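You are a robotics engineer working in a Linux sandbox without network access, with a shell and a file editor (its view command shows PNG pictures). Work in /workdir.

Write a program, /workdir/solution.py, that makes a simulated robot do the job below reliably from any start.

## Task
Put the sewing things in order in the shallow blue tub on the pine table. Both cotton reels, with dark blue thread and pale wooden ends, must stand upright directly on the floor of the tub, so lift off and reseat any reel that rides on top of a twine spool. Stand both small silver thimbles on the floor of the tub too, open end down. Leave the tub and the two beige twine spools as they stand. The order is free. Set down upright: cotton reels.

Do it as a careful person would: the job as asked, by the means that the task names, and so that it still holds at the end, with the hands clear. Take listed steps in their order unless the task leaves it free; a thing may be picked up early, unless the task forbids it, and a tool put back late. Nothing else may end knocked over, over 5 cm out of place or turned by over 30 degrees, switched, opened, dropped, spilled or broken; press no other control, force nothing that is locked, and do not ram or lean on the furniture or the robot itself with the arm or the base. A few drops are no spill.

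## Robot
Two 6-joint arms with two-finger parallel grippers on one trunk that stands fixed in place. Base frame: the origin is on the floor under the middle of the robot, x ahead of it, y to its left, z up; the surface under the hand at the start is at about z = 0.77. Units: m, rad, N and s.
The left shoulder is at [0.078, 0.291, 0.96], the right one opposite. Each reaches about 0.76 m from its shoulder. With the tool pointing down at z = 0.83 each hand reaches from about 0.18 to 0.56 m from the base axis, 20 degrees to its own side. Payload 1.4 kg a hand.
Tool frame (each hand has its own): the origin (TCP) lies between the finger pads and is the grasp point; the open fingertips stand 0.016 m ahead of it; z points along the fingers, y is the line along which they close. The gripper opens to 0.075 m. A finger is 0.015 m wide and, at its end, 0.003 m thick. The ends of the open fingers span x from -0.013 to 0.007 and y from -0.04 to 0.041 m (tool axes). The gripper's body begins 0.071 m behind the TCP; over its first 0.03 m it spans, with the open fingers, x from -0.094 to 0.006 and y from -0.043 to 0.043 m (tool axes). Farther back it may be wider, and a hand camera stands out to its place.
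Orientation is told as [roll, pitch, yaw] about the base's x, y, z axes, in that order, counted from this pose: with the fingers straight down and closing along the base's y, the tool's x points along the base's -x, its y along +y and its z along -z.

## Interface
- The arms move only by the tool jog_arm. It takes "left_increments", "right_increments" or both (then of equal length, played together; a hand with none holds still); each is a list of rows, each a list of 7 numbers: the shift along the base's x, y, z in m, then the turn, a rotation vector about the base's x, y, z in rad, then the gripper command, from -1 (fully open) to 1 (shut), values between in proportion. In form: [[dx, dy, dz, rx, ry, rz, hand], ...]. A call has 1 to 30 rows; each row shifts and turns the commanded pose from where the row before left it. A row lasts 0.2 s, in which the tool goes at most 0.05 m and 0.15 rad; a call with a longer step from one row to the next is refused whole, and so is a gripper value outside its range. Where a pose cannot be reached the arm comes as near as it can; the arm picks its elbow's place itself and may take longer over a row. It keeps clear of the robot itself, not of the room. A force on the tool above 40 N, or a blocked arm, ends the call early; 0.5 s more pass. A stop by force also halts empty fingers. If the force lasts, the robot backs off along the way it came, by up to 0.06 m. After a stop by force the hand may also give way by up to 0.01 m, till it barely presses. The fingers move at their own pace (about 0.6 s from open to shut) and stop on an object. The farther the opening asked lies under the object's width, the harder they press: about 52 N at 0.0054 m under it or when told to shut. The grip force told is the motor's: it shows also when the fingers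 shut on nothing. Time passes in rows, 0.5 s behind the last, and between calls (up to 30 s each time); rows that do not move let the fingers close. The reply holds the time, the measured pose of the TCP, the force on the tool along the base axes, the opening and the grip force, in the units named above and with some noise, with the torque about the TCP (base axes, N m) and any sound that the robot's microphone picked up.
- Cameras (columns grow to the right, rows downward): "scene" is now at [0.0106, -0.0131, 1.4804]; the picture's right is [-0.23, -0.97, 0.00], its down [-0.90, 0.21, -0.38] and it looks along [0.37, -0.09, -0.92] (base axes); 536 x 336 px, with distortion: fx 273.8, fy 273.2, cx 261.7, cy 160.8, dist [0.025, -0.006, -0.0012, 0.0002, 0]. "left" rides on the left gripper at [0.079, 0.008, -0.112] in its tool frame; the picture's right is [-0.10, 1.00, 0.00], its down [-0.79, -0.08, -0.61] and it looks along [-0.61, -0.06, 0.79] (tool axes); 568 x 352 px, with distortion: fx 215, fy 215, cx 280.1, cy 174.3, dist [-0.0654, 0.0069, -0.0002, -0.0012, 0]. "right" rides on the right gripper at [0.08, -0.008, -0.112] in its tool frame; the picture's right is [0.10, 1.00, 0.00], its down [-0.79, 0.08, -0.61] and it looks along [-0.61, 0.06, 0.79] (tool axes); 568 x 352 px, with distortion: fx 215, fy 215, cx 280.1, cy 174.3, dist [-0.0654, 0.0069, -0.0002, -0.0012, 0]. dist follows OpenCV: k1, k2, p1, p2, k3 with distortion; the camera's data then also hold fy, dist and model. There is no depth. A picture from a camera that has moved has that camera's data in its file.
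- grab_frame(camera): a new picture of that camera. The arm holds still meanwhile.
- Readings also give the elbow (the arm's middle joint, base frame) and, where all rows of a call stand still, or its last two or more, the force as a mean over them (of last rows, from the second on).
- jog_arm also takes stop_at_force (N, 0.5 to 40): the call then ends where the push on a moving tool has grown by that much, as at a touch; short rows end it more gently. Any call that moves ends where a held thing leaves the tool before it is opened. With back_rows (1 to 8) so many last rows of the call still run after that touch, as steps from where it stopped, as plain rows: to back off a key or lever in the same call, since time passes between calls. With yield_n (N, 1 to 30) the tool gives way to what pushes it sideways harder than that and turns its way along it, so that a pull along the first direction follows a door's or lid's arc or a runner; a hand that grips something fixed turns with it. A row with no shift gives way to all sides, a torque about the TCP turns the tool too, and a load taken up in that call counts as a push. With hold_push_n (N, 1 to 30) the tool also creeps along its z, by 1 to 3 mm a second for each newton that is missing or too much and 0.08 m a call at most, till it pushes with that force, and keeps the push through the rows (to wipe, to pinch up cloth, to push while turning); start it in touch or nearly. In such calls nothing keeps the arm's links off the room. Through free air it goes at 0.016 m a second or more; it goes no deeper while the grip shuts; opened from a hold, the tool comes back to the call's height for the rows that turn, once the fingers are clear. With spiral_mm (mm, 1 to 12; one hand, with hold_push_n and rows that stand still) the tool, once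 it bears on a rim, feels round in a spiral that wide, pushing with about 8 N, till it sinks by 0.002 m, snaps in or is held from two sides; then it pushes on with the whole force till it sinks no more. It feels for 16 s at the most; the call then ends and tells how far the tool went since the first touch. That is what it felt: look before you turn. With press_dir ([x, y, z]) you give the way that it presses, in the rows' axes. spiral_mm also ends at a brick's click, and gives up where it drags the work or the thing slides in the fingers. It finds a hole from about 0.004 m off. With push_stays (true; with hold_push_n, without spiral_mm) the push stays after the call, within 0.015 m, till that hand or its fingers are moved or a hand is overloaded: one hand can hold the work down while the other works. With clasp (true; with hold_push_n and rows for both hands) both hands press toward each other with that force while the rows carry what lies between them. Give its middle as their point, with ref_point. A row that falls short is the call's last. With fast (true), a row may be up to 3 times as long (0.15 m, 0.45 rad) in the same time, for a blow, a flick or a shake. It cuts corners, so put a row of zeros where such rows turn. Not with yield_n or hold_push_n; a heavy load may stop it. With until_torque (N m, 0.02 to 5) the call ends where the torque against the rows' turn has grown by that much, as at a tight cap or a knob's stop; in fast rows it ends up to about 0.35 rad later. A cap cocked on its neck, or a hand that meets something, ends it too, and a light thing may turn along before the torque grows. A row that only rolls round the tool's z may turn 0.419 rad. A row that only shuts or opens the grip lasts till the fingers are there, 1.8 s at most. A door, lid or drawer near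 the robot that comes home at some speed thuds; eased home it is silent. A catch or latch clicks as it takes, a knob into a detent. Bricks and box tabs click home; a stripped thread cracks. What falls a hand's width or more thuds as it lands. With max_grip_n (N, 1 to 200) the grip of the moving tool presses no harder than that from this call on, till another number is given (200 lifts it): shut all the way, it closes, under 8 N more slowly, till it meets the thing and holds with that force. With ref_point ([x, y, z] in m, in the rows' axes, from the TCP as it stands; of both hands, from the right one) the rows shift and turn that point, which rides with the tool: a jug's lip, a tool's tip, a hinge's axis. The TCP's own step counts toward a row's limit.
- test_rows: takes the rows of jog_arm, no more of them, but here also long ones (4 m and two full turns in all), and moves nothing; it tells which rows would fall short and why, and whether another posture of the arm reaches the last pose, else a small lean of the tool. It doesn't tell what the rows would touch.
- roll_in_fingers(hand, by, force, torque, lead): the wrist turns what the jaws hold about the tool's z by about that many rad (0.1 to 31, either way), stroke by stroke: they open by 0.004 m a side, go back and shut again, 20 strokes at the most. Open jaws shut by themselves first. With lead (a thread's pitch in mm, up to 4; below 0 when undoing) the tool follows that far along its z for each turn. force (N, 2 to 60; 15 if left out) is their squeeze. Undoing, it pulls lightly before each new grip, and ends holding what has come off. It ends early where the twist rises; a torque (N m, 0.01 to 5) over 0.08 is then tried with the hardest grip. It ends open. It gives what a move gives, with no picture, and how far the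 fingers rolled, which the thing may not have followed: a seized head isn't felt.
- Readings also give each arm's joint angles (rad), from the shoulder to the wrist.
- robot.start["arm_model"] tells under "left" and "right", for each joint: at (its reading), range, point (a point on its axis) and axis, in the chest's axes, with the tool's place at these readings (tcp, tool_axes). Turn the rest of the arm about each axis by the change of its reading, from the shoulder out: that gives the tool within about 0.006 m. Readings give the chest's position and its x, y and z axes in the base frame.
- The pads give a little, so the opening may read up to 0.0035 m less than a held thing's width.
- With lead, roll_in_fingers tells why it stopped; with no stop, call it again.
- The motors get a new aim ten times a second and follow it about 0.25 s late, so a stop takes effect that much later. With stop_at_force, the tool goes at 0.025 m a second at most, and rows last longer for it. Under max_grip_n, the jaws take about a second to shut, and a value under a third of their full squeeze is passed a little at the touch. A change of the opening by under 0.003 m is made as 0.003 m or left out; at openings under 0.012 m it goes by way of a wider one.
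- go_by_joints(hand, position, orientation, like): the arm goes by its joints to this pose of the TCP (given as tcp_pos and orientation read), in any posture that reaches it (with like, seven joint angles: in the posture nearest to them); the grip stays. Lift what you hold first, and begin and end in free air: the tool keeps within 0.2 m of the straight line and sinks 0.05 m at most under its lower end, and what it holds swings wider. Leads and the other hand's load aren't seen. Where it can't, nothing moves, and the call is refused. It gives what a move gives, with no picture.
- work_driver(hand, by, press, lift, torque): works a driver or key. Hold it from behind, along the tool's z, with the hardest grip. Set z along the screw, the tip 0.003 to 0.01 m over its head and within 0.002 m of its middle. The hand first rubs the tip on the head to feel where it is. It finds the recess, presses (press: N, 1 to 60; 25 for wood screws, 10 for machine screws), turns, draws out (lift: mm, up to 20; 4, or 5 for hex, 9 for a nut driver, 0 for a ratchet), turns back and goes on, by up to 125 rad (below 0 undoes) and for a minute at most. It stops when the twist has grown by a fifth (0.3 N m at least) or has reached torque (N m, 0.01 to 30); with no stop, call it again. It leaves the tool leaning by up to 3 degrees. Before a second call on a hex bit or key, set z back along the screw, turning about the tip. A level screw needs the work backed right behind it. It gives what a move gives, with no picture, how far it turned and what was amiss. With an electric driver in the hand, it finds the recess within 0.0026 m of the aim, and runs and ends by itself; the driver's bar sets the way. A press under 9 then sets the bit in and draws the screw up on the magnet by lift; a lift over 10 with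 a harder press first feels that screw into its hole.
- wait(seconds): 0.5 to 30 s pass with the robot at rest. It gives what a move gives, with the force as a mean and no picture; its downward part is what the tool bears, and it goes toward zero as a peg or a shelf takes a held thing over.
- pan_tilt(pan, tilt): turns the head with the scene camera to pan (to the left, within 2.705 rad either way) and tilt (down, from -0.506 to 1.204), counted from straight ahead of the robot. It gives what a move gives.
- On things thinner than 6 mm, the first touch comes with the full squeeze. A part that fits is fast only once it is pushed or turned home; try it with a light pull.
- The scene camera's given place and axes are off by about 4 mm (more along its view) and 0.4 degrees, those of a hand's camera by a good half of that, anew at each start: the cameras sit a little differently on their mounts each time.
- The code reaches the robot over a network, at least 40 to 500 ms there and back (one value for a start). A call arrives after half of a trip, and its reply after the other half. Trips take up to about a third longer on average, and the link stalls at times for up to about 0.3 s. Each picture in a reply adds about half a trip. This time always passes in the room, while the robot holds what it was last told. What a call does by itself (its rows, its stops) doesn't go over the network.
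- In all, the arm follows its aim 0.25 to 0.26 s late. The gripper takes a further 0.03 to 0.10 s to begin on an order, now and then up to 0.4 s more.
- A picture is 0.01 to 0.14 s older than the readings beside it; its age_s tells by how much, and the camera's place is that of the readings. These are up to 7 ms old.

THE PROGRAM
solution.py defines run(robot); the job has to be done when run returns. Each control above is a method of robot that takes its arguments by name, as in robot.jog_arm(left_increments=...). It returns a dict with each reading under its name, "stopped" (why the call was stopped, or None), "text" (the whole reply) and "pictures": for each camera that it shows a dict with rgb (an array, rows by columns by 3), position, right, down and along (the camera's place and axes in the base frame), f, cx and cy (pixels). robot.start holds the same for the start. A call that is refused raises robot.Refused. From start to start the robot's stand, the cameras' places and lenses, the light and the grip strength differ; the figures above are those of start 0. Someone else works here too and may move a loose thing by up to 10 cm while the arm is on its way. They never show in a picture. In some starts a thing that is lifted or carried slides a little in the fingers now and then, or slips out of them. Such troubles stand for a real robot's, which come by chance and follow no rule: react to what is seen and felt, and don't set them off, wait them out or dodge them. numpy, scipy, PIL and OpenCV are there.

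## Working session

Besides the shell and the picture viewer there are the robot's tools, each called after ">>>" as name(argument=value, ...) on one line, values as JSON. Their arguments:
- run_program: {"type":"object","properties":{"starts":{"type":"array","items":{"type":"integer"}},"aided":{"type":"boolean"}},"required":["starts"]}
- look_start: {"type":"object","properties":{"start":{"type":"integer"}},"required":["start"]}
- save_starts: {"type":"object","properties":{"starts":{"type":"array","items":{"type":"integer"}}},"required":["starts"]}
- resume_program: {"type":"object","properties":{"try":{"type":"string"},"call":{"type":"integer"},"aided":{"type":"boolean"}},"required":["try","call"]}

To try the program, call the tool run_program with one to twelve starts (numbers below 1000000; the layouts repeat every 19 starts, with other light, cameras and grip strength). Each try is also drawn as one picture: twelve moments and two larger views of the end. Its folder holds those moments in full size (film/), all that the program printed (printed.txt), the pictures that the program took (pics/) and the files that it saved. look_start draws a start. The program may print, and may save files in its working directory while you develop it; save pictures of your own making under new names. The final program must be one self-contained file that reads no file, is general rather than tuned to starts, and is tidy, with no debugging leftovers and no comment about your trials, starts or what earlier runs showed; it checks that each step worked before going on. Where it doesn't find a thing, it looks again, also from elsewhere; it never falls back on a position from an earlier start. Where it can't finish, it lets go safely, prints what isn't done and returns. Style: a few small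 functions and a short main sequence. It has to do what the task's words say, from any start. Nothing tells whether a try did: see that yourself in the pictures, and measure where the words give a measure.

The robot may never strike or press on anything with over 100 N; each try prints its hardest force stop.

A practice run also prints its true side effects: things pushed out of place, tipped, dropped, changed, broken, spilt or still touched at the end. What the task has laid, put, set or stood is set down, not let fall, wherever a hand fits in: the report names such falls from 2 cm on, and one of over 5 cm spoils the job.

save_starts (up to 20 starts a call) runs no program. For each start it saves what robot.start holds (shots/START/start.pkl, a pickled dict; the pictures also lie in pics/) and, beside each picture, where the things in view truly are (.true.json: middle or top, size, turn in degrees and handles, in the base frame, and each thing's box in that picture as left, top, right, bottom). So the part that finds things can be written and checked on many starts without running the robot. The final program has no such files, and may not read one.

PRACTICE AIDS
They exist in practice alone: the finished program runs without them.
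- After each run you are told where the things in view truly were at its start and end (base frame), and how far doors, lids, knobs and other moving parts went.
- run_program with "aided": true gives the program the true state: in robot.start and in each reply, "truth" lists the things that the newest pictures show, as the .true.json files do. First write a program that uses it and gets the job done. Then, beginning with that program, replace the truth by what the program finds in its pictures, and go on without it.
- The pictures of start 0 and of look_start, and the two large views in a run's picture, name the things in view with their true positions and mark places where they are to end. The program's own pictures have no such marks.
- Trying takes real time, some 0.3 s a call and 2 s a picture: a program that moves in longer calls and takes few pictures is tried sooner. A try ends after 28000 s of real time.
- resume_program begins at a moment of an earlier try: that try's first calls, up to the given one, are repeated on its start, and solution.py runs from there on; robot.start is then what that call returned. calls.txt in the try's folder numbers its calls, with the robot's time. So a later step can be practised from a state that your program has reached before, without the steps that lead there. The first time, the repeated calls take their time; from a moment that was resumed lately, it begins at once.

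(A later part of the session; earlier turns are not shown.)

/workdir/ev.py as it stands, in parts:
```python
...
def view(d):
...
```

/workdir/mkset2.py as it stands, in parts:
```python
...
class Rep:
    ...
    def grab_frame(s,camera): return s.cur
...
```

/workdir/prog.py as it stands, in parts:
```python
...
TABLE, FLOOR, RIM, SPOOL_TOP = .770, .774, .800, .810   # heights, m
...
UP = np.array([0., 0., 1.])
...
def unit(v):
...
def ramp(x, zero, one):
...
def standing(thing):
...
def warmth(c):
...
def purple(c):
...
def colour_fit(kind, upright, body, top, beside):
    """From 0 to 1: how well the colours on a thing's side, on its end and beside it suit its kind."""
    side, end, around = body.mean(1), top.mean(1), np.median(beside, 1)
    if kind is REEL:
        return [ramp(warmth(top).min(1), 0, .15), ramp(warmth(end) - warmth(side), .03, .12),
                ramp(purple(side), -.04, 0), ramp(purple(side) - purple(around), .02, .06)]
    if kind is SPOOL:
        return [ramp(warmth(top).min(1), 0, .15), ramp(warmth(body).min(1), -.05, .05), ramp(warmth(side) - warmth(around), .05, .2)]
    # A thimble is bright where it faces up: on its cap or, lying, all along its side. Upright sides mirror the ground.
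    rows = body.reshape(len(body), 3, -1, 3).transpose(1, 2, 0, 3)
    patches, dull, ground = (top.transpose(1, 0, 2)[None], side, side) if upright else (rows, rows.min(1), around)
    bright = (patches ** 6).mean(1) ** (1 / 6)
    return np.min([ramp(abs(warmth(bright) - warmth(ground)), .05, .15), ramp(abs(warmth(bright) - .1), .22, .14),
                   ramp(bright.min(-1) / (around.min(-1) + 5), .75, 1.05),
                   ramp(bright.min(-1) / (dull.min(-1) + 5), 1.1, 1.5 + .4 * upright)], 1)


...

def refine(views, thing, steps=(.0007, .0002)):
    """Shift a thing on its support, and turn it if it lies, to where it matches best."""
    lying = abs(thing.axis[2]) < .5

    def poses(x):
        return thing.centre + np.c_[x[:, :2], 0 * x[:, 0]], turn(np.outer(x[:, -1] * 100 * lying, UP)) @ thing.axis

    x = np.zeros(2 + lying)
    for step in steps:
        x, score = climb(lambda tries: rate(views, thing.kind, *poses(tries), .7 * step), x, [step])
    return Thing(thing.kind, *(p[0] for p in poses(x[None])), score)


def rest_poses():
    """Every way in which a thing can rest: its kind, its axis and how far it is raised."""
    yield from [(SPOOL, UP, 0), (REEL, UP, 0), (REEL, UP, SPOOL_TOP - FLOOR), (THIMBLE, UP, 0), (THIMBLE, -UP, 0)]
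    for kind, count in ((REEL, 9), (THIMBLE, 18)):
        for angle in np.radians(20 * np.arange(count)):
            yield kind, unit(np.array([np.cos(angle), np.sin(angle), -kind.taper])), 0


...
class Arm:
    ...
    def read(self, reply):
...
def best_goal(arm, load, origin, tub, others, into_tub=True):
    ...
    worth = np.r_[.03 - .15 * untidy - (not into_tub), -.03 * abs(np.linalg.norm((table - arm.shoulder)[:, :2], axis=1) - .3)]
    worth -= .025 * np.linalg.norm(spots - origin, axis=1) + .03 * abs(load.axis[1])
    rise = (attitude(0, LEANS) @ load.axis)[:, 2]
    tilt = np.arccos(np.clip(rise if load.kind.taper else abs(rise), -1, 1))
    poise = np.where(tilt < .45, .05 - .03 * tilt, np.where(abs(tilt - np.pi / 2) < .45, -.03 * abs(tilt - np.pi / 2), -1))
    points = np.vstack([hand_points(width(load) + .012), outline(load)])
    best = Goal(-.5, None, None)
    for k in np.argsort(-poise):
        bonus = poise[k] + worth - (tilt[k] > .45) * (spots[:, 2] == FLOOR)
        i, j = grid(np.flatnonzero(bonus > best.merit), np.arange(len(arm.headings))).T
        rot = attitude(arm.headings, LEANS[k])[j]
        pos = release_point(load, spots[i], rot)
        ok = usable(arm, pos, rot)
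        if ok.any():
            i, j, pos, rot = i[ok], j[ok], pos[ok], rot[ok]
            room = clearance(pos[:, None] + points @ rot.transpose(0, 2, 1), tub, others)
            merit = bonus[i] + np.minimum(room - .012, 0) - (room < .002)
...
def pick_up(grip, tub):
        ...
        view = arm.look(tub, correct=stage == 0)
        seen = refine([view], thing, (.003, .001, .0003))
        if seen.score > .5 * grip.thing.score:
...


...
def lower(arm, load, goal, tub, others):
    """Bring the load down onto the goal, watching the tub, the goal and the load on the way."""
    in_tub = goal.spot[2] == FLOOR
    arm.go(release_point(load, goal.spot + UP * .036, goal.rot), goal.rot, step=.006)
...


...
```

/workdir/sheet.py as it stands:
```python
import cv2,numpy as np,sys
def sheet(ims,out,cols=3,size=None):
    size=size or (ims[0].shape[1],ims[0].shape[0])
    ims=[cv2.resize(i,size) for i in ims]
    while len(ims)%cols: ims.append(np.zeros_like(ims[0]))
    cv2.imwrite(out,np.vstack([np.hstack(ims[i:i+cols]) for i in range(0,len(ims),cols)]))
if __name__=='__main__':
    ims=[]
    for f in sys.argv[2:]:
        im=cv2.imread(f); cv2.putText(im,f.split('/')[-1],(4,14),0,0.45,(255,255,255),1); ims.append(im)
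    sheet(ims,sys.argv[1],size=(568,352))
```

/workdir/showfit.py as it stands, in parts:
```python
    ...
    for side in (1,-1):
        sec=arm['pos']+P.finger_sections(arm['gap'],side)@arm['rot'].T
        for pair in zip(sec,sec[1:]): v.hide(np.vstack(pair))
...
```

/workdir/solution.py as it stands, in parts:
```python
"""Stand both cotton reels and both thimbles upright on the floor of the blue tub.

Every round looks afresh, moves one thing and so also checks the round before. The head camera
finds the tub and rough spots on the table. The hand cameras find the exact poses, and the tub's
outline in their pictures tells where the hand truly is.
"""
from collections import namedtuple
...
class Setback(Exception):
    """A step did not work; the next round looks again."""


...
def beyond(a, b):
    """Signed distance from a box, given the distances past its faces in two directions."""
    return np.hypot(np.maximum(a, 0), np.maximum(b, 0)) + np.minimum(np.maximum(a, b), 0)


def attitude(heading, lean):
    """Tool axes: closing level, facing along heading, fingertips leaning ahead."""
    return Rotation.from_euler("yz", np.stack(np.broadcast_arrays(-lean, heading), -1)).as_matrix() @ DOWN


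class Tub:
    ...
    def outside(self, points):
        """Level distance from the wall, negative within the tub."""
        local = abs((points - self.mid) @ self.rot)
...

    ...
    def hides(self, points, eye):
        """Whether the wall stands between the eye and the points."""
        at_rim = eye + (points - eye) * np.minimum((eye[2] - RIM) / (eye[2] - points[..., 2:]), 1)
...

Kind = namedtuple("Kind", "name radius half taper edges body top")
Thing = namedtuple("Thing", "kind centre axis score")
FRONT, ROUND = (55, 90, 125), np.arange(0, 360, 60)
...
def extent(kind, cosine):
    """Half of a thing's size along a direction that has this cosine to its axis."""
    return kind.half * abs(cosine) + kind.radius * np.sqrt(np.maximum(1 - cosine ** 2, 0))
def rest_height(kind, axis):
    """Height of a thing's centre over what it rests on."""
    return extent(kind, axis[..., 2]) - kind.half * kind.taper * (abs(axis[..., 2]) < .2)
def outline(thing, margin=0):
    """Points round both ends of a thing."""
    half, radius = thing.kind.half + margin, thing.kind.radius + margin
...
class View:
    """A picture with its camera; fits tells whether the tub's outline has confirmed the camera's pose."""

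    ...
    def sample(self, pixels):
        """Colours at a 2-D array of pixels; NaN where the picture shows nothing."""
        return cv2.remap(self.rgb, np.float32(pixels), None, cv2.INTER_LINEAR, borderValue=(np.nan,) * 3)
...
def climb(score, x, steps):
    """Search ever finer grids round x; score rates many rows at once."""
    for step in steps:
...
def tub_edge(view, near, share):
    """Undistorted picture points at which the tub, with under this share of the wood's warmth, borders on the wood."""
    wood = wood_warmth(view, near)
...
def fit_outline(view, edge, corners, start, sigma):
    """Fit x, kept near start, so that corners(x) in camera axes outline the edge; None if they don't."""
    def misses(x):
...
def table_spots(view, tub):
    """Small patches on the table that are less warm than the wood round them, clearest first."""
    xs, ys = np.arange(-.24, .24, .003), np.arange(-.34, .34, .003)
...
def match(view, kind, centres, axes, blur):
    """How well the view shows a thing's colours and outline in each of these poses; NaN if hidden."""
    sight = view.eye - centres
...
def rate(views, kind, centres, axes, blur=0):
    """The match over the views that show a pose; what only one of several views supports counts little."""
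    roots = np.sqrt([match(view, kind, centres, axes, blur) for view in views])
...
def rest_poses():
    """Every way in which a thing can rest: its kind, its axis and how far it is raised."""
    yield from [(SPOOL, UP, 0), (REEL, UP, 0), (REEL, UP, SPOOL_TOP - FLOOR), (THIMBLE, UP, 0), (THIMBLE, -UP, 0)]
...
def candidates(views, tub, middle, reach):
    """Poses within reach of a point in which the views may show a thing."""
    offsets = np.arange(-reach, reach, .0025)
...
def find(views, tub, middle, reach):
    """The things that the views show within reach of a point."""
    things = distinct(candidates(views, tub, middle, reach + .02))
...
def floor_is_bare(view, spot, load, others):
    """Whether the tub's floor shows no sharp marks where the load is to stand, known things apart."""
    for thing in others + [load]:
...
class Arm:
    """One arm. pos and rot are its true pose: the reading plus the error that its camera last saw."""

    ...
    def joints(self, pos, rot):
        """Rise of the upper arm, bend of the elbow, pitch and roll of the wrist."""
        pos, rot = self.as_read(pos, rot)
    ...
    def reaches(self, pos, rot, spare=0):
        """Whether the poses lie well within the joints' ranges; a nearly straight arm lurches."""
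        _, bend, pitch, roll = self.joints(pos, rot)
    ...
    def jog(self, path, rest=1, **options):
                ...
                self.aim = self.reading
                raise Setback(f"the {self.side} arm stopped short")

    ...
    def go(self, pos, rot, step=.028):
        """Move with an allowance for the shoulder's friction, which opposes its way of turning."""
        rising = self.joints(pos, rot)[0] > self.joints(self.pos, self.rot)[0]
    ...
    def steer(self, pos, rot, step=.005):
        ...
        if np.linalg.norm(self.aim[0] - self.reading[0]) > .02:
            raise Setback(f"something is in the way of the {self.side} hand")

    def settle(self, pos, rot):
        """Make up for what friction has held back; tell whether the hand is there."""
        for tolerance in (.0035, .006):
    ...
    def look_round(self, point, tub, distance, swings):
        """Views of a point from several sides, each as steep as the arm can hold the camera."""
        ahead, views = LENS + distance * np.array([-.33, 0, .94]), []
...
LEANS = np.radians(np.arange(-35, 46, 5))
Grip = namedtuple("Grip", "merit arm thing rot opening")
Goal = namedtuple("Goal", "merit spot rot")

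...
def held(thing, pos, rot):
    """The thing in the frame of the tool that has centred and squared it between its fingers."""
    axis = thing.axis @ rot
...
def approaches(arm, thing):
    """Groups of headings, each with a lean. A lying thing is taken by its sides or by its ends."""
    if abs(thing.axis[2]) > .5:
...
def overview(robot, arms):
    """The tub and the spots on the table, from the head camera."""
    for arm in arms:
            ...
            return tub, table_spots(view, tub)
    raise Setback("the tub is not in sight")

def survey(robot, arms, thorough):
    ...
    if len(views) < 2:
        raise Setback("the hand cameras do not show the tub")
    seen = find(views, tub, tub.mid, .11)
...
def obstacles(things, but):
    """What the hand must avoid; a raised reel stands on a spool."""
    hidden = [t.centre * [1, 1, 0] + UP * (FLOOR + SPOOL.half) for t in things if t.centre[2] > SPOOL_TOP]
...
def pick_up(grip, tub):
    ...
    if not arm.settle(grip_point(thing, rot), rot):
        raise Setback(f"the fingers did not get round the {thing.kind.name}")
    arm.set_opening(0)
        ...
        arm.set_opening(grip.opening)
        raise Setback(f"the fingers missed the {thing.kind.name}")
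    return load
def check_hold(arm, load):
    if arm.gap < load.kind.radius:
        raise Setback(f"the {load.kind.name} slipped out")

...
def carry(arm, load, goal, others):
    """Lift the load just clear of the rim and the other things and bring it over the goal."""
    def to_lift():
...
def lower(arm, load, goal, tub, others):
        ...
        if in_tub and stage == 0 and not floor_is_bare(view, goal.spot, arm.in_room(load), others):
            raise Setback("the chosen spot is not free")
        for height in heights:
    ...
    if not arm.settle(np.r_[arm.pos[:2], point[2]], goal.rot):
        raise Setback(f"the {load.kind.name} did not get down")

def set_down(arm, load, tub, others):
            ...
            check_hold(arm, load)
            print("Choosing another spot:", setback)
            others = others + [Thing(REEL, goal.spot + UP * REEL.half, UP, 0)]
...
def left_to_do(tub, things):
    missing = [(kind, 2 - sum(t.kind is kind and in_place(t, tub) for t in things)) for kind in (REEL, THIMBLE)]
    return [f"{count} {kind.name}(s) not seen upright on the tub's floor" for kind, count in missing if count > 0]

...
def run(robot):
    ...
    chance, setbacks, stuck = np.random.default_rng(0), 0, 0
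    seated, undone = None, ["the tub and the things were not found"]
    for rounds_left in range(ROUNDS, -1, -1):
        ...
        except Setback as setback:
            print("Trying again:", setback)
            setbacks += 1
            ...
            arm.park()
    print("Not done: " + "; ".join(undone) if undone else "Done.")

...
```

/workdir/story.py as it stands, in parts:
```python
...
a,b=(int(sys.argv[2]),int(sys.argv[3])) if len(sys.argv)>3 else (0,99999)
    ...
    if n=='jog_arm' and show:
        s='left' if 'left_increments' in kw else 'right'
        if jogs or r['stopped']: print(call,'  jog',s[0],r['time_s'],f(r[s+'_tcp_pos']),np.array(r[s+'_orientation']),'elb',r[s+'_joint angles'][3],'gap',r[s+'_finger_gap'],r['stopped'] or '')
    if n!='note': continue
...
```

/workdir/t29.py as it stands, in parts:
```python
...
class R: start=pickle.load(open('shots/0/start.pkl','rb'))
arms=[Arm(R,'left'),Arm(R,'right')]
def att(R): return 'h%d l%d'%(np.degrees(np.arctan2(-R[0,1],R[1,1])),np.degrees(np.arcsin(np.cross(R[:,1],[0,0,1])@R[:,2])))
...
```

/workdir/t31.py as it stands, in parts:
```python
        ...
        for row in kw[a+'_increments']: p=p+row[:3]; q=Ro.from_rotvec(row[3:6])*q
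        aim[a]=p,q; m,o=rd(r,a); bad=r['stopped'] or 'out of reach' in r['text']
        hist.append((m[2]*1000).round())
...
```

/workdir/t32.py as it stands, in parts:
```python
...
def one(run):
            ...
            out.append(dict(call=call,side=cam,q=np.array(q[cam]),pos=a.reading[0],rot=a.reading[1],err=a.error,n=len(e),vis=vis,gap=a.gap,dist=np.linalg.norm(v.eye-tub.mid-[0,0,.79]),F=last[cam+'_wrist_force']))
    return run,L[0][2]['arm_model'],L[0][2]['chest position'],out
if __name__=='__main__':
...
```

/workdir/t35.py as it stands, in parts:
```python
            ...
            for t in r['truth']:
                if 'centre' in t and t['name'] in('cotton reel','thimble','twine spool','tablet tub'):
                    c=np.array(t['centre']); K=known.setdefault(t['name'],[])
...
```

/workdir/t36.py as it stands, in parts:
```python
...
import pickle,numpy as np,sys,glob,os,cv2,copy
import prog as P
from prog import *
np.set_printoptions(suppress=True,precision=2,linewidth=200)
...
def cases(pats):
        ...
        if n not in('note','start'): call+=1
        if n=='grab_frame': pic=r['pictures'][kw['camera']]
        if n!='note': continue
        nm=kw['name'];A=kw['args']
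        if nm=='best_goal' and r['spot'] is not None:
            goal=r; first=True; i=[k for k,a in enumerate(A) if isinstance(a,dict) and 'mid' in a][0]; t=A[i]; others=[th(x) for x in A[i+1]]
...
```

```bash
cd /workdir && python3 - <<'E'
s=open('prog.py').read()
def rep(a,b,n=1):
    global s
    assert s.count(a)==n,(a,s.count(a)); s=s.replace(a,b)
rep("(spots[:, 2] == FLOOR)","(spots[:, 2] > TABLE)")
rep("in_tub = goal.spot[2] == FLOOR","in_tub = goal.spot[2] > TABLE")
rep('''        return [ramp(warmth(top).min(1), 0, .15), ramp(warmth(end) - warmth(side), .03, .12),
                ramp(purple(side), -.04, 0), ramp(purple(side) - purple(around), .02, .06)]
''','''        apart = np.maximum(ramp(purple(side) - purple(around), .02, .06), ramp(warmth(around) - warmth(side), .2, .35))
        return [ramp(warmth(top).min(1), 0, .15), ramp(warmth(end) - warmth(side), .03, .12), ramp(purple(side), -.04, 0), apart]
''')
rep('''def refine(views, thing, steps=(.0007, .0002)):
    """Shift a thing on its support, and turn it if it lies, to where it matches best."""''','''def refine(views, thing, steps=(.0007, .0002), ways=np.eye(3)[:2]):
    """Shift a thing along two ways, and turn it if it lies, to where it matches best."""''')
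rep("thing.centre + np.c_[x[:, :2], 0 * x[:, 0]],","thing.centre + x[:, :2] @ ways,")
rep('''def rest_poses():''','''def follow(view, thing):
    """The thing in one close view. A lying thing is seen at a flat angle, which tells its height more than its distance."""
    sight = thing.centre - view.eye
    side = np.cross(sight, UP)
    ways = unit(np.array([side, np.cross(side, sight) * [3, 3, not standing(thing)]]))
    return refine([view], thing, (.003, .001, .0003), ways)


def rest_poses():''')
rep("seen = refine([view], thing, (.003, .001, .0003))","seen = follow(view, thing)")
open('prog.py','w').write(s)
E
python3 story.py runs/019_start102 309 320 j | cut -c1-200; python3 story.py runs/019_start104 434 456 j | cut -c1-200; python3 pics.py runs/019_start102 314 316 runs/019_start104 438 440 447 449; python3 ev2.py 'runs/009_*' 'runs/01[01]_*'
```

```text
309   jog l 540.8 (611,123,787) [-0.038 -0.761  0.053] elb 1.4 gap 0.0133 
309   held (-2,0,12) [ 0.789  0.    -0.615]
309 goal ('(356,194,770)', 'h45 l-34', np.float64(0.03))
310   jog l 543.0 (606,125,843) [-0.028 -0.742  0.049] elb 1.353 gap 0.0133 
311   jog l 544.2 (606,126,848) [-0.028 -0.742  0.049] elb 1.344 gap 0.0133 
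312   jog l 548.8 (357,200,862) [0.005 0.639 0.841] elb 1.56 gap 0.0133 
313   jog l 550.8 (358,200,831) [0.002 0.637 0.838] elb 1.59 gap 0.0133 
314    TRUTH [('thimble', '(353,196,809)', 19)]
314   look True (1,5,4) [-0.5 -2.2 -2.9] true tcp (355,199,835)
314   hold fit (0,0,0) 0 gap 0.0133
315   jog l 552.6 (361,198,812) [0.03  0.644 0.855] elb 1.56 gap 0.0133 
316    TRUTH [('thimble', '(357,195,790)', 18)]
316   look True (2,7,3) [-1. -2. -3.] true tcp (359,199,815)
316   hold fit (0,0,0) 0 gap 0.0133
317   jog l 554.1 (363,197,805) [0.043 0.627 0.873] elb 1.56 gap 0.0133 
318   jog l 555.5 (359,192,805) [0.049 0.656 0.883] elb 1.569 gap 0.0129 
318 goal ('(316,234,770)', 'h35 l-35', np.float64(0.0349))
319   jog l 557.1 (356,193,835) [0.058 0.665 0.896] elb 1.571 gap 0.0 stopped in row 3 (left hand): the held thing left the tool; the commanded pose is now the measured one
320   jog l 558.7 (354,193,880) [0.071 0.674 0.906] elb 1.524 gap 0.0 
434   jog l 836.9 (363,155,791) [-0.054 -0.773  0.028] elb 2.611 gap 0.0176 
434   held (6,0,14) [ 0.783 -0.    -0.622]
434 goal ('(319,157,770)', 'h35 l-35', np.float64(0.0362))
435   jog l 839.2 (359,155,853) [-0.045 -0.761  0.019] elb 2.525 gap 0.0176 
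436   jog l 843.9 (327,162,845) [-0.008  0.625  0.597] elb 1.613 gap 0.0176 
437   jog l 845.6 (325,162,824) [-0.002  0.637  0.599] elb 1.628 gap 0.0176 
438    TRUTH [('thimble', '(312,155,820)', 18)]
438   look True (2,2,-5) [ 1.7 -0.5 -1.6] true tcp (326,161,819)
438   hold fit (6,0,-9) 5 gap 0.0176
439   jog l 847.6 (331,165,808) [-0.035  0.632  0.616] elb 1.642 gap 0.0176 
440    TRUTH [('thimble', '(319,158,804)', 19)]
440   look True (2,2,-5) [ 1.6 -0.5 -1.7] true tcp (333,164,803)
440   hold fit (3,0,-4) 10 gap 0.0176
441   jog l 849.7 (330,165,791) [-0.03   0.635  0.621] elb 1.653 gap 0.0176 
442   jog l 851.2 (329,164,790) [-0.024  0.645  0.642] elb 1.655 gap 0.0176 
443   jog l 852.5 (329,164,790) [-0.017  0.655  0.646] elb 1.644 gap 0.0176 
443 goal ('(400,15,774)', 'h45 l-29', np.float64(0.0475))
444   jog l 854.7 (325,164,851) [-0.011  0.663  0.651] elb 1.63 gap 0.0176 
445   jog l 857.8 (406,25,849) [-0.025  0.547  0.803] elb 1.121 gap 0.0176 
446   jog l 859.1 (407,24,841) [-0.03   0.545  0.799] elb 1.126 gap 0.0176 
447    TRUTH [('thimble', '(398,16,834)', 24)]
447   look True (2,5,-6) [ 2.  -1.  -0.8] true tcp (408,26,835)
447   hold fit (0,0,0) 0 gap 0.0176
448   jog l 861.1 (406,23,822) [-0.005  0.553  0.806] elb 1.107 gap 0.0176 
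449    TRUTH [('thimble', '(397,15,815)', 24)]
449   look True (1,5,-6) [ 1.8 -1.1 -0.7] true tcp (407,25,816)
449   hold fit (0,0,0) 0 gap 0.0176
450   jog l 862.8 (408,22,812) [-0.004  0.559  0.796] elb 1.068 gap 0.0176 
451   jog l 864.1 (410,21,806) [-0.01   0.557  0.791] elb 1.068 gap 0.0176 
452   jog l 865.6 (409,21,806) [-0.018  0.558  0.784] elb 1.075 gap 0.0277 
453   jog l 867.9 (405,22,886) [0.002 0.566 0.794] elb 0.958 gap 0.0277 
454   jog l 871.6 (279,357,975) [-0.007  0.001  0.004] elb 1.854 gap 0.075 
456    TRUTH [('cotton r', '(371,3,790)', 0), ('thimble', '(429,40,785)', 0), ('thimble', '(409,18,785)', 0), ('twine sp', '(432,-61,792)', 0), ('tablet t', '(399,-9,785)', 0)]
456 == ROUND tub off (1,2,0)
456 spots []
reel-lie         n  3 [0.2  0.21 0.28 0.28] [('009_start5', 4), ('009_start0', 4)]
reel-lie-T       n  2 [0.2  0.2  0.21 0.22] [('009_start7', 4), ('009_start5', 4)]
reel-up          n 22 [0.14 0.18 0.26 0.3 ] [('009_start7', 3), ('009_start0', 4)]
reel-up-T        n 60 [0.18 0.25 0.3  0.4 ] [('010_start10', 6), ('011_start15', 1)]
spool-up-T       n 66 [0.17 0.24 0.31 0.4 ] [('011_start22', 9), ('011_start22', 9)]
thimble-lie      n  1 [0.21 0.21 0.21 0.21] [('009_start0', 4)]
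thimble-lie-T    n  3 [0.16 0.17 0.18 0.21] [('009_start7', 4), ('009_start0', 4)]
thimble-up       n 43 [0.24 0.26 0.28 0.32] [('011_start18', 1), ('010_start13', 1)]
thimble-up-T     n 36 [0.18 0.21 0.25 0.33] [('011_start21', 5), ('011_start18', 8)]
F thimble-lie-T 0.116 011_start25 1 True [-57. -65. 782.] [6, 8, 11, 13]
F spool-up-T 0.101 009_start7 2 True [-25. -46. 792.] [7, 12, 14]
F spool-up-T 0.097 009_start5 2 True [-23. -45. 792.] [7, 12, 14]
F thimble-lie 0.094 009_start5 3 True [-14. -93. 778.] [18, 22, 37, 41]
F thimble-lie 0.090 011_start22 1 True [ 82. -14. 778.] [6, 8, 11, 13]
F thimble-lie 0.090 010_start0 1 True [ 83.  46. 778.] [6, 8, 11, 13]
F thimble-lie 0.084 010_start0 1 True [ 83.  30. 778.] [6, 8, 11, 13]
F thimble-lie 0.084 009_start7 3 True [ 74.  70. 778.] [18, 22, 37, 41]
F thimble-lie 0.082 011_start26 5 True [ 77.  57. 778.] [190, 192, 195, 197]
F thimble-lie 0.080 009_start5 4 True [-49. -95. 778.] [117, 121, 130, 134]
```

View /workdir/view/a.png

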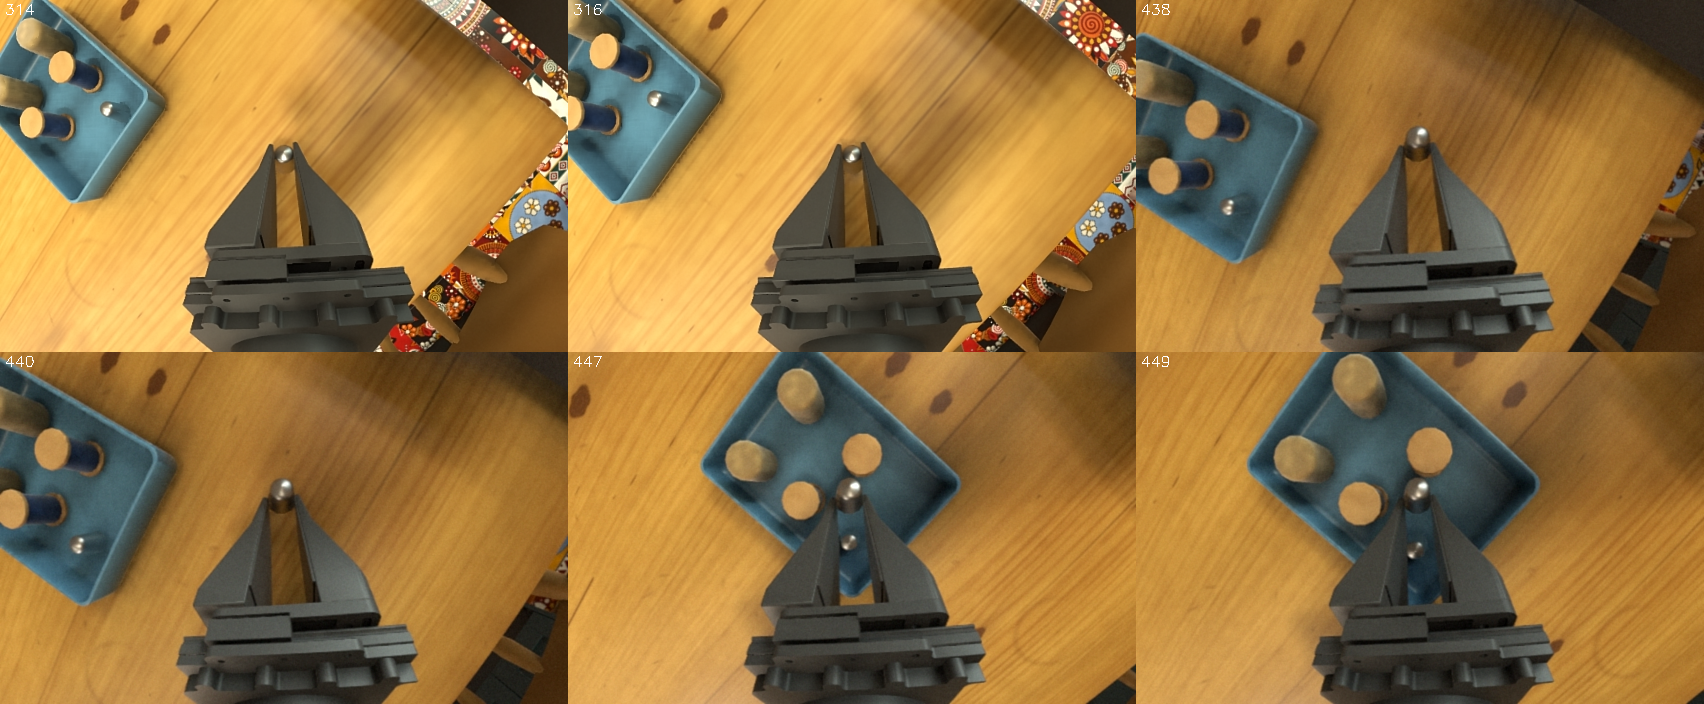

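```bash
cd /workdir && cp prog.py prog_v3.py && cat > prog.py <<'E'
"""Stand both cotton reels and both thimbles upright on the floor of the blue tub.

Every round looks afresh, moves one thing and so also checks the round before. The head camera
finds the tub and rough spots on the table. The hand cameras find the exact poses, and the tub's
outline in their pictures tells where the hand truly is.
"""
from collections import namedtuple
from contextlib import suppress

import cv2
import numpy as np
from scipy.ndimage import maximum_filter, percentile_filter
from scipy.optimize import least_squares
from scipy.spatial.transform import Rotation

TABLE, FLOOR, RIM, SPOOL_TOP = .770, .774, .800, .810   # heights, m
TRAVEL = .880                   # height at which an empty hand moves about, m
OPEN, SQUEEZE = .0755, 15       # widest opening, m; grip force, N
ROUNDS = 14
UP = np.array([0., 0., 1.])
DOWN = np.diag([-1., 1., -1.])  # the tool's axes with the fingers straight down
LEANS = np.radians(np.arange(-35, 46, 5))

Kind = namedtuple("Kind", "name radius half taper edges body top")
Thing = namedtuple("Thing", "kind centre axis score")
Grip = namedtuple("Grip", "merit arm thing rot opening")
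Goal = namedtuple("Goal", "merit spot rot")


class Setback(Exception):
    """A step did not work; the next round looks again."""


# ---------------------------------------------------------------- geometry

def length(v):
    return np.linalg.norm(v, axis=-1)


def unit(v):
    return v / (length(v)[..., None] + 1e-12)


def turn(vector):
    return Rotation.from_rotvec(vector).as_matrix()


def grid(*ranges):
    return np.stack(np.meshgrid(*ranges, indexing="ij"), -1).reshape(-1, len(ranges))


def ring(heights, radius, degrees=range(0, 360, 60)):
    return np.array([[radius * np.cos(a), radius * np.sin(a), h] for h in heights for a in np.radians(degrees)])


def ramp(x, zero, one):
    return np.clip((x - zero) / (one - zero), 0, 1)


def beyond(a, b):
    """Signed distance from a box, given the distances past its faces in two directions."""
    return np.hypot(np.maximum(a, 0), np.maximum(b, 0)) + np.minimum(np.maximum(a, b), 0)


def attitude(heading, lean):
    """Tool axes: closing level, facing along heading, fingertips leaning ahead."""
    return Rotation.from_euler("yz", np.stack(np.broadcast_arrays(-lean, heading), -1)).as_matrix() @ DOWN


class Tub:
    """The tub at a pose (x, y, yaw) on the table."""

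    def __init__(self, pose):
        self.mid, self.rot = np.r_[pose[:2], 0], turn(UP * pose[2])

    def place(self, local):
        return self.mid + local @ self.rot.T

    def outside(self, points):
        """Level distance from the wall, negative within the tub."""
        local = abs((points - self.mid) @ self.rot)
        return beyond(local[..., 0] - .0635, local[..., 1] - .0835)

    def ground(self, points):
        return np.where(self.outside(points) < 0, FLOOR, TABLE)

    def hides(self, points, eye):
        """Whether the wall stands between the eye and the points."""
        at_rim = eye + (points - eye) * np.minimum((eye[2] - RIM) / (eye[2] - points[..., 2:]), 1)
        return self.outside(points) * self.outside(at_rim) < 0

    def corners(self):
        """Points on the rounded corners of the rim and of the foot."""
        quadrant = np.repeat([[1, 1, 1], [-1, 1, 1], [-1, -1, 1], [1, -1, 1]], 6, 0)
        rounding = ring([0], .0104, grid(np.arange(0, 360, 90), np.linspace(0, 90, 6)).sum(1))
        rim, foot = [.0546, .0746, RIM - .0007], [.0519, .0719, TABLE]
        return self.place(np.vstack([quadrant * rim + rounding, quadrant * foot + rounding]))


# ---------------------------------------------------------------- shapes
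# A thing's points are (sideways, toward the camera, along its axis); edges also carry a normal.

def arc(height, radius, half, outward):
    c, s, _ = ring([0], 1, np.linspace(20, 160, 6)).T
    return np.c_[radius * c, half * radius * s, np.full(6, height), c, half * s, outward * s]


def flanks(low, high):
    height, radius = np.linspace(low, high, 6).T
    return np.vstack([np.c_[side * radius, 0 * radius, height, np.tile([side, 0, 0], (6, 1))] for side in (1, -1)])


REEL = Kind("cotton reel", radius=.0145, half=.016, taper=0,
            edges=np.vstack([arc(.016, .0142, -1, 1), arc(.014, .0142, 1, -1), arc(-.014, .0112, 1, -1),
                             flanks((-.012, .0112), (.001, .0112))]),
            body=ring((-.010, -.005), .0112, (55, 90, 125)), top=ring([.016], .008))
THIMBLE = Kind("thimble", radius=.0085, half=.011, taper=.12,
               edges=np.vstack([arc(.009, .0068, -1, 1), arc(-.011, .009, 1, -1),
                                flanks((-.010, .0089), (.008, .0069))]),
               body=ring((-.008, -.003, .002), .008, (40, 65, 90, 115, 140)),
               top=np.vstack([ring([.010], .004), [0, 0, .011]]))
SPOOL = Kind("twine spool", radius=.015, half=.018, taper=0,
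             edges=np.vstack([arc(.018, .014, -1, 1), arc(-.018, .014, 1, -1), flanks((-.014, .0145), (.014, .0145))]),
             body=ring((-.008, .002), .0145, (55, 90, 125)), top=ring([.018], .008))

# The hand in the tool frame; a finger's sections are (z, x of the slanted edge, thickness).
PINCH, LENS = np.array([-.001, 0, .0115]), np.array([.08, 0, -.112])
FINGER = np.array([[.015, -.005, .003], [-.013, -.027, .0066], [-.05, -.056, .023], [-.071, -.072, .026]])
HOUSING = np.vstack([grid(np.linspace(-.094, .006, 5), np.linspace(-.043, .043, 5), [-.069]),
                     LENS + grid(*[np.linspace(-.024, .024, 3)] * 3)])


def finger_points(gap, side, sections=FINGER):
    return np.array([[(x, side * (gap / 2 + y), z) for x in np.linspace(far, .007, 4) for y in (0, thick)]
                     for z, far, thick in sections])


def hand_points(gap):
    sections = np.vstack([np.linspace(FINGER[0], FINGER[1], 4), np.linspace(FINGER[1], FINGER[2], 3)[1:]])
    return np.vstack([PINCH, *finger_points(gap, 1, sections), *finger_points(gap, -1, sections), HOUSING])


def outline(thing, margin=0):
    """Points round both ends of a thing."""
    half, radius = thing.kind.half + margin, thing.kind.radius + margin
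    rings = ring([-half, half], radius, range(0, 360, 45))
    return thing.centre + Rotation.align_vectors([thing.axis], [UP])[0].apply(rings)


def extent(kind, cosine):
    """Half of a thing's size along a direction that has this cosine to its axis."""
    return kind.half * abs(cosine) + kind.radius * np.sqrt(np.maximum(1 - cosine ** 2, 0))


def rest_height(kind, axis):
    """Height of a thing's centre over what it rests on."""
    return extent(kind, axis[..., 2]) - kind.half * kind.taper * (abs(axis[..., 2]) < .2)


def standing(thing):
    return thing.axis[2] > .9


def in_place(thing, tub):
    return standing(thing) and tub.outside(thing.centre) < 0 and thing.centre[2] - thing.kind.half < FLOOR + .005


# ---------------------------------------------------------------- pictures

class View:
    """A picture with its camera; fits tells whether the tub's outline has confirmed the camera's pose."""

    def __init__(self, picture, tub=None):
        self.tub, self.fits = tub, False
        self.rgb = cv2.GaussianBlur(picture["rgb"].astype(np.float32), (0, 0), .7)
        fx, fy = picture["f"], picture.get("fy", picture["f"])
        self.lens = np.array([[fx, 0, picture["cx"]], [0, fy, picture["cy"]], [0, 0, 1]])
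        self.dist = np.array(picture.get("dist", np.zeros(5)), float)
        self.axes = Rotation.from_matrix(np.transpose([picture[a] for a in ("right", "down", "along")])).as_matrix()
        self.eye = np.array(picture["position"], float)

    def pixels(self, points):
        p = ((points - self.eye) @ self.axes).astype(np.float32)
        x, y = (np.clip(p[..., i] / np.maximum(p[..., 2], .01), -2, 2) for i in (0, 1))
        k1, k2, p1, p2, k3 = self.dist.astype(np.float32)
        q = x * x + y * y
        bulge = 1 + q * (k1 + q * (k2 + q * k3)) + 2 * (p1 * y + p2 * x)
        flat = np.stack([x * bulge + p2 * q, y * bulge + p1 * q], -1)
        return flat * np.float32(self.lens.diagonal()[:2]) + np.float32(self.lens[:2, 2])

    def undistort(self, pixels):
        return cv2.undistortPoints(np.reshape(pixels, (-1, 1, 2)).astype(float), self.lens, self.dist)[:, 0]

    def on_plane(self, flat, height):
        """Where the rays through undistorted picture points meet a level plane."""
        rays = np.c_[flat, np.ones(len(flat))] @ self.axes.T
        return self.eye + rays * (height - self.eye[2]) / np.minimum(rays[:, 2:], -1e-3)

    def sample(self, pixels):
        """Colours at a 2-D array of pixels; NaN where the picture shows nothing."""
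        return cv2.remap(self.rgb, np.float32(pixels), None, cv2.INTER_LINEAR, borderValue=(np.nan,) * 3)

    def colours(self, points):
        return self.sample(self.pixels(points))

    def hide(self, points):
        cv2.fillConvexPoly(self.rgb, cv2.convexHull(self.pixels(points).round().astype(np.int32)), (np.nan,) * 3)


def warmth(c):
    return (c[..., 0] - c[..., 2]) / (c[..., 0] + c[..., 2] + 10)


def purple(c):
    return (c[..., 0] + c[..., 2] - 2 * c[..., 1]) / (c.sum(-1) * 2 / 3 + 10)


def contrast(a, b):
    step = np.nan_to_num(length(a - b) / (length(a + b) / 2 + 20))
    return step / (step + .3)


def climb(score, x, steps):
    """Search ever finer grids round x; score rates many rows at once."""
    for step in steps:
        tries = x + grid(*[np.arange(-3, 4)] * len(x)) * step
        scores = score(tries)
        x = tries[scores.argmax()]
    return x, scores.max()


# ---------------------------------------------------------------- seeing the tub and the hand

def wood_warmth(view, near):
    warm = warmth(view.colours(near + grid(*[np.arange(-.15, .15, .01)] * 2, [TABLE])[None]))
    return np.median(warm[warm > .1]) if (warm > .1).any() else 1


def cool_hull(view, near, limit):
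    """Pixels, each with its outward normal, round the large patches near a point that are less warm than the limit."""
    cool = warmth(view.rgb) < limit
    if cool.any():
        cool[cool] = length((view.on_plane(view.undistort(np.argwhere(cool)[:, ::-1]), TABLE) - near)[:, :2]) < .22
    cool = cv2.morphologyEx(np.uint8(cool), cv2.MORPH_OPEN, np.ones((3, 3)))
    _, labels, stats, _ = cv2.connectedComponentsWithStats(cool)
    area = np.r_[0, stats[1:, 4]]
    if area.max() < 150:
        return None
    hull = cv2.convexHull(np.argwhere((area > .15 * area.max())[labels])[:, ::-1].astype(np.int32))[:, 0]
    return np.array([np.r_[corner + unit(side) * s, unit(side)[::-1] * [1, -1]]
                     for corner, side in zip(hull, np.roll(hull, -1, 0) - hull) for s in np.arange(0, length(side), 2)])


def tub_edge(view, near, share):
    """Undistorted picture points at which the tub, with under this share of the wood's warmth, borders on the wood."""
    wood = wood_warmth(view, near)
    hull = cool_hull(view, near, share * wood)
    if hull is None:
        return np.zeros((0, 2))
    across = np.arange(-6, 14.01, .5)
    colours = view.sample(hull[:, None, :2] + hull[:, None, 2:] * across[:, None])
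    rise = np.nan_to_num(np.gradient(colours[..., 0] - colours[..., 2], axis=1)).clip(0)
    i, k = np.arange(len(hull)), 6 + rise[:, 6:-10].argmax(1)
    weight = rise ** 2 * (abs(across - across[k][:, None]) <= 2) + 1e-9
    warm = warmth(colours) / wood
    good = (warm[i, k + 6] > .48) & (warm[i, k + 10] > .48) & (warm[i, k - 6] < share + .1)
    return view.undistort(hull[:, :2] + hull[:, 2:] * ((weight * across).sum(1) / weight.sum(1))[:, None])[good]


def fit_outline(view, edge, corners, start, sigma):
    """Fit x, kept near start, so that corners(x) in camera axes outline the edge; None if they don't."""
    def misses(x):
        seen = corners(x)
        flat = seen[:, :2] / np.maximum(seen[:, 2:], .01)
        hull = flat[cv2.convexHull(np.float32(flat), returnPoints=False)[:, 0]]
        normals = unit((np.roll(hull, -1, 0) - hull)[:, ::-1] * [1, -1])
        return (edge @ normals.T - (hull * normals).sum(1)).max(1) * view.lens[0, 0]

    if len(edge) < 30:
        return None
    x = start
    for scale in (8, 3, 1, .5):
        weight = 1 / np.hypot(1, misses(x) / scale) / max(scale, 1)
        x = least_squares(lambda y: np.r_[weight * misses(y), (y - start) / sigma], x, x_scale=sigma).x
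    return x if np.mean(abs(misses(x)) < 1.5) > .6 else None


def locate_tub(view):
    """The tub in a picture of the table ahead of the robot, or None."""
    edge = tub_edge(view, np.array([.46, 0, 0]), .53)
    if len(edge) < 30:
        return None
    middle, sides, angle = cv2.minAreaRect(np.float32(view.on_plane(edge, RIM)[:, :2]))
    start, sigma = np.r_[middle, np.radians(angle + 90 * (sides[0] > sides[1]))], np.array([.05, .05, .3])
    pose = fit_outline(view, edge, lambda x: (Tub(x).corners() - view.eye) @ view.axes, start, sigma)
    return None if pose is None else Tub(pose)


def mount_error(view, pos, rot, gap):
    """How far a hand's camera sits from its given place (tool axes), told by the edges of the open fingertips."""
    edges = np.vstack([np.linspace([.007, .0028, .013, 0, 1, 0], [.007, .006, -.013, 0, 1, 0], 6),
                       np.linspace([-.005, 0, .015, 0, -1, 0], [-.025, 0, -.011, 0, -1, 0], 4),
                       [[.007, .001, .015, 0, 0, 1.5]] * 2, [.003, 0, .015, 0, -1, 0]])
    edges[:, 1] += gap / 2 + .0006
    points, normals = np.hsplit(np.vstack([edges, edges * [1, -1, 1, 1, -1, 1]]), 2)
    shift = np.zeros(3)
    for step, reach in ((.002, .0015), (.0007, .0008), (.0002, .0007)):
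        shift, _ = climb(lambda x: contrast(*[view.colours(pos + (points + s * normals - x[:, None]) @ rot.T)
                                              for s in (-reach, reach)]).mean(-1), shift, [step])
    return shift


# ---------------------------------------------------------------- seeing the things

def table_spots(view, tub):
    """Small patches on the table that are less warm than the wood round them, clearest first."""
    xs, ys = np.arange(-.24, .24, .003), np.arange(-.34, .34, .003)
    points = (tub.mid + grid(xs, ys, [TABLE + .012])).reshape(len(xs), len(ys), 3)
    warm = np.nan_to_num(warmth(view.colours(points))) / wood_warmth(view, tub.mid)
    circle = abs(np.hypot(*np.mgrid[-9:10, -9:10]) - 9) < .5
    wood = percentile_filter(warm, 25, footprint=circle, mode="nearest")
    depth = wood - cv2.GaussianBlur(warm, (0, 0), 1)
    peaks = (depth == maximum_filter(depth, 11)) & (depth > .13) & (wood > .72)
    peaks &= (tub.outside(points) > .008) & ~tub.hides(points, view.eye)
    return list(points[peaks][np.argsort(-depth[peaks])][:6])


def colour_fit(kind, upright, body, top, beside):
    """Ratings from 0 to 1 of how well the colours on a thing's side, on its end and beside it suit its kind."""
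    side, end, around = body.mean(1), top.mean(1), np.median(beside, 1)
    if kind is REEL:
        apart = ramp(purple(side) - purple(around), .02, .06), ramp(warmth(around) - warmth(side), .2, .35)
        return [ramp(warmth(top).min(1), 0, .15), ramp(warmth(end) - warmth(side), .03, .12),
                ramp(purple(side), -.04, 0), np.maximum(*apart)]
    if kind is SPOOL:
        return [ramp(warmth(top).min(1), 0, .15), ramp(warmth(body).min(1), -.05, .05),
                ramp(warmth(side) - warmth(around), .05, .2)]
    # A thimble is bright where it faces up: on its cap or, lying, all along its side. Upright sides mirror the ground.
    rows = body.reshape(len(body), 3, -1, 3).transpose(1, 2, 0, 3)
    patches, dull, ground = (top.transpose(1, 0, 2)[None], side, side) if upright else (rows, rows.min(1), around)
    bright = (patches ** 6).mean(1) ** (1 / 6)
    return np.min([ramp(abs(warmth(bright) - warmth(ground)), .05, .15), ramp(abs(warmth(bright) - .1), .22, .14),
                   ramp(bright.min(-1) / (around.min(-1) + 5), .75, 1.05),
                   ramp(bright.min(-1) / (dull.min(-1) + 5), 1.1, 1.5 + .4 * upright)], 1)


def match(view, kind, centres, axes, blur):
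    """How well the view shows a thing's colours and outline in each of these poses; NaN if hidden."""
    sight = view.eye - centres
    axes = np.broadcast_to(axes, sight.shape)
    side = unit(np.cross(axes, sight))
    near, facing = np.cross(side, axes), np.sign((axes * sight).sum(-1, keepdims=True))
    frame = np.stack([side, near * facing, axes] if kind.taper else [side, near, axes * facing], 1)
    beside = ring([-.006, .006], kind.radius + .005, (0, 180))
    body, top, beside = (view.colours(centres[:, None] + p @ frame) for p in (kind.body, kind.top, beside))
    score = np.prod(colour_fit(kind, abs(axes[0, 2]) > .7, body, top, np.nan_to_num(beside)), 0)
    score[view.tub.hides(centres, view.eye)] = np.nan
    some = score > 0
    if some.any():
        point = centres[some, None] + kind.edges[:, :3] @ frame[some]
        normal = kind.edges[:, 3:] @ frame[some] * max(blur, 1.2 * length(sight[0]) / view.lens[0, 0])
        across, along = (contrast(view.colours(point - d), view.colours(point + d))
                         for d in (normal, np.cross(normal, unit(sight[some])[:, None])))
        score[some] *= (across - along).clip(0).mean(1)
    return score


def rate(views, kind, centres, axes, blur=0):
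    """The match over the views that show a pose; what only one of several views supports counts little."""
    roots = np.sqrt([match(view, kind, centres, axes, blur) for view in views])
    return (np.nansum(roots, 0) / np.maximum(np.isfinite(roots).sum(0), min(len(views), 2))) ** 2


def refine(views, thing, steps=(.0007, .0002), ways=np.eye(3)[:2]):
    """Shift a thing along two ways, and turn it if it lies, to where it matches best."""
    lying = abs(thing.axis[2]) < .5

    def poses(x):
        return thing.centre + x[:, :2] @ ways, turn(np.outer(x[:, -1] * 100 * lying, UP)) @ thing.axis

    x = np.zeros(2 + lying)
    for step in steps:
        x, score = climb(lambda tries: rate(views, thing.kind, *poses(tries), .7 * step), x, [step])
    return Thing(thing.kind, *(p[0] for p in poses(x[None])), score)


def follow(view, thing):
    """The thing in one close view; the flat view of a lying thing also tells its height."""
    sight = thing.centre - view.eye
    side = np.cross(sight, UP)
    ways = unit(np.array([side, np.cross(side, sight) * [3, 3, not standing(thing)]]))
    return refine([view], thing, (.003, .001, .0003), ways)


def rest_poses():
    """Every way in which a thing can rest: its kind, its axis and how far it is raised."""
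    yield from [(SPOOL, UP, 0), (REEL, UP, 0), (REEL, UP, SPOOL_TOP - FLOOR), (THIMBLE, UP, 0), (THIMBLE, -UP, 0)]
    for kind, span in ((REEL, 180), (THIMBLE, 360)):
        for axis in unit(ring([-kind.taper], 1, range(0, span, 20))):
            yield kind, axis, 0


def candidates(views, tub, middle, reach):
    """Poses within reach of a point in which the views may show a thing."""
    offsets = np.arange(-reach, reach, .0025)
    places = middle * [1, 1, 0] + grid(offsets, offsets, [0])
    outside = tub.outside(places)
    for kind, axis, raised in rest_poses():
        centres = places + np.outer(tub.ground(places) + raised + rest_height(kind, axis), UP)
        possible = (abs(outside) > kind.radius - .001) & ((outside < 0) | (kind is not SPOOL and not raised))
        if possible.any():
            scores = np.zeros(len(places))
            scores[possible] = rate(views, kind, centres[possible], axis, .002)
            peaks = (scores == maximum_filter(scores.reshape(len(offsets), -1), 7).ravel()) & (scores > .03)
            yield from (refine(views, Thing(kind, centre, axis, 0)) for centre in centres[peaks])


def distinct(things):
    """Best matches first; of things that claim the same place only the best is kept."""
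    kept = []
    for thing in sorted(things, key=lambda t: -t.score * (1 if standing(t) else .8)):
        if all(length(thing.centre - k.centre) > .85 * (thing.kind.radius + k.kind.radius) for k in kept):
            kept.append(thing)
    return kept


def find(views, tub, middle, reach):
    """The things that the views show within reach of a point."""
    things = distinct(candidates(views, tub, middle, reach + .02))
    return [t for t in things if t.score > .1 and abs(t.centre - middle)[:2].max() < reach]


def as_held(arm, load, view):
    """The load as it now sits in the fingers, where it may have slid or tilted; a view along it tells nothing."""
    def poses(x):
        return load.centre + np.outer(x[:, 0], UP @ arm.rot), turn(np.outer(x[:, 1] * 40, [0, 1, 0])) @ load.axis

    def score(x):
        centres, axes = poses(x)
        return rate([view], load.kind, arm.pos + centres @ arm.rot.T, axes @ arm.rot.T) - 300 * (x ** 2).sum(1)

    x, best = climb(score, np.zeros(2), (.003, .001, .0003))
    if best < .1 or abs(unit(load.centre - LENS) @ load.axis) > .9:
        return load
    return Thing(load.kind, *(p[0] for p in poses(x[None])), load.score)


def floor_is_bare(view, spot, load, others):
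    """Whether the tub's floor shows no sharp marks where the load is to stand, known things apart."""
    for thing in others + [load]:
        view.hide(outline(thing, .005))
    radius = load.kind.radius + .008
    offsets = grid(*[np.arange(-radius, radius, .001)] * 2, [0])
    points = spot + offsets[length(offsets) < radius]
    marks = contrast(view.colours(points[None])[0], view.colours(points[:, None] + ring([0], .002)).mean(1)) > .15
    return np.sum(marks & (view.tub.outside(points) < -.015) & ~view.tub.hides(points - UP * .012, view.eye)) < 10


# ---------------------------------------------------------------- the arms

class Arm:
    """One arm. pos and rot are its true pose: the reading plus the error that its camera last saw."""

    def __init__(self, robot, side):
        self.robot, self.side, self.sign = robot, side, 1 if side == "left" else -1
        self.shoulder = np.array([.06, .3 * self.sign, .96])
        self.headings = -self.sign * np.radians(np.arange(-55, 116, 10))
        self.error, self.mounts = np.zeros(6), []
        self.opening, self.parked, self.other = OPEN, False, None
        self.read(robot.start)
        self.aim = self.reading

    def read(self, reply):
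        rot = Rotation.from_euler("xyz", reply[self.side + "_orientation"]).as_matrix() @ DOWN
        self.reading, self.gap = (np.array(reply[self.side + "_tcp_pos"]), rot), reply[self.side + "_finger_gap"]

    @property
    def pos(self):
        return self.reading[0] + self.error[:3]

    @property
    def rot(self):
        return turn(self.error[3:]) @ self.reading[1]

    @property
    def calibrated(self):
        return self.error.any()

    def as_read(self, pos, rot):
        return pos - self.error[:3], turn(-self.error[3:]) @ rot

    def in_room(self, load):
        return load._replace(centre=self.pos + self.rot @ load.centre, axis=self.rot @ load.axis)

    def bearing(self, point):
        return np.arctan2(point[..., 1] - self.shoulder[1], point[..., 0] - self.shoulder[0])

    def joints(self, pos, rot):
        """Rise of the upper arm, bend of the elbow, pitch and roll of the wrist."""
        pos, rot = self.as_read(pos, rot)
        x, y, z = np.moveaxis(rot, -1, 0)
        wrist = pos - .166 * z - .044 * x - self.shoulder
        out = unit(wrist * [1, 1, 0])
        pitch = np.arctan2(-z[..., 2], (z * out).sum(-1))
        roll = np.arctan2(*[(axis * np.cross(UP, out)).sum(-1) for axis in (x, y)])
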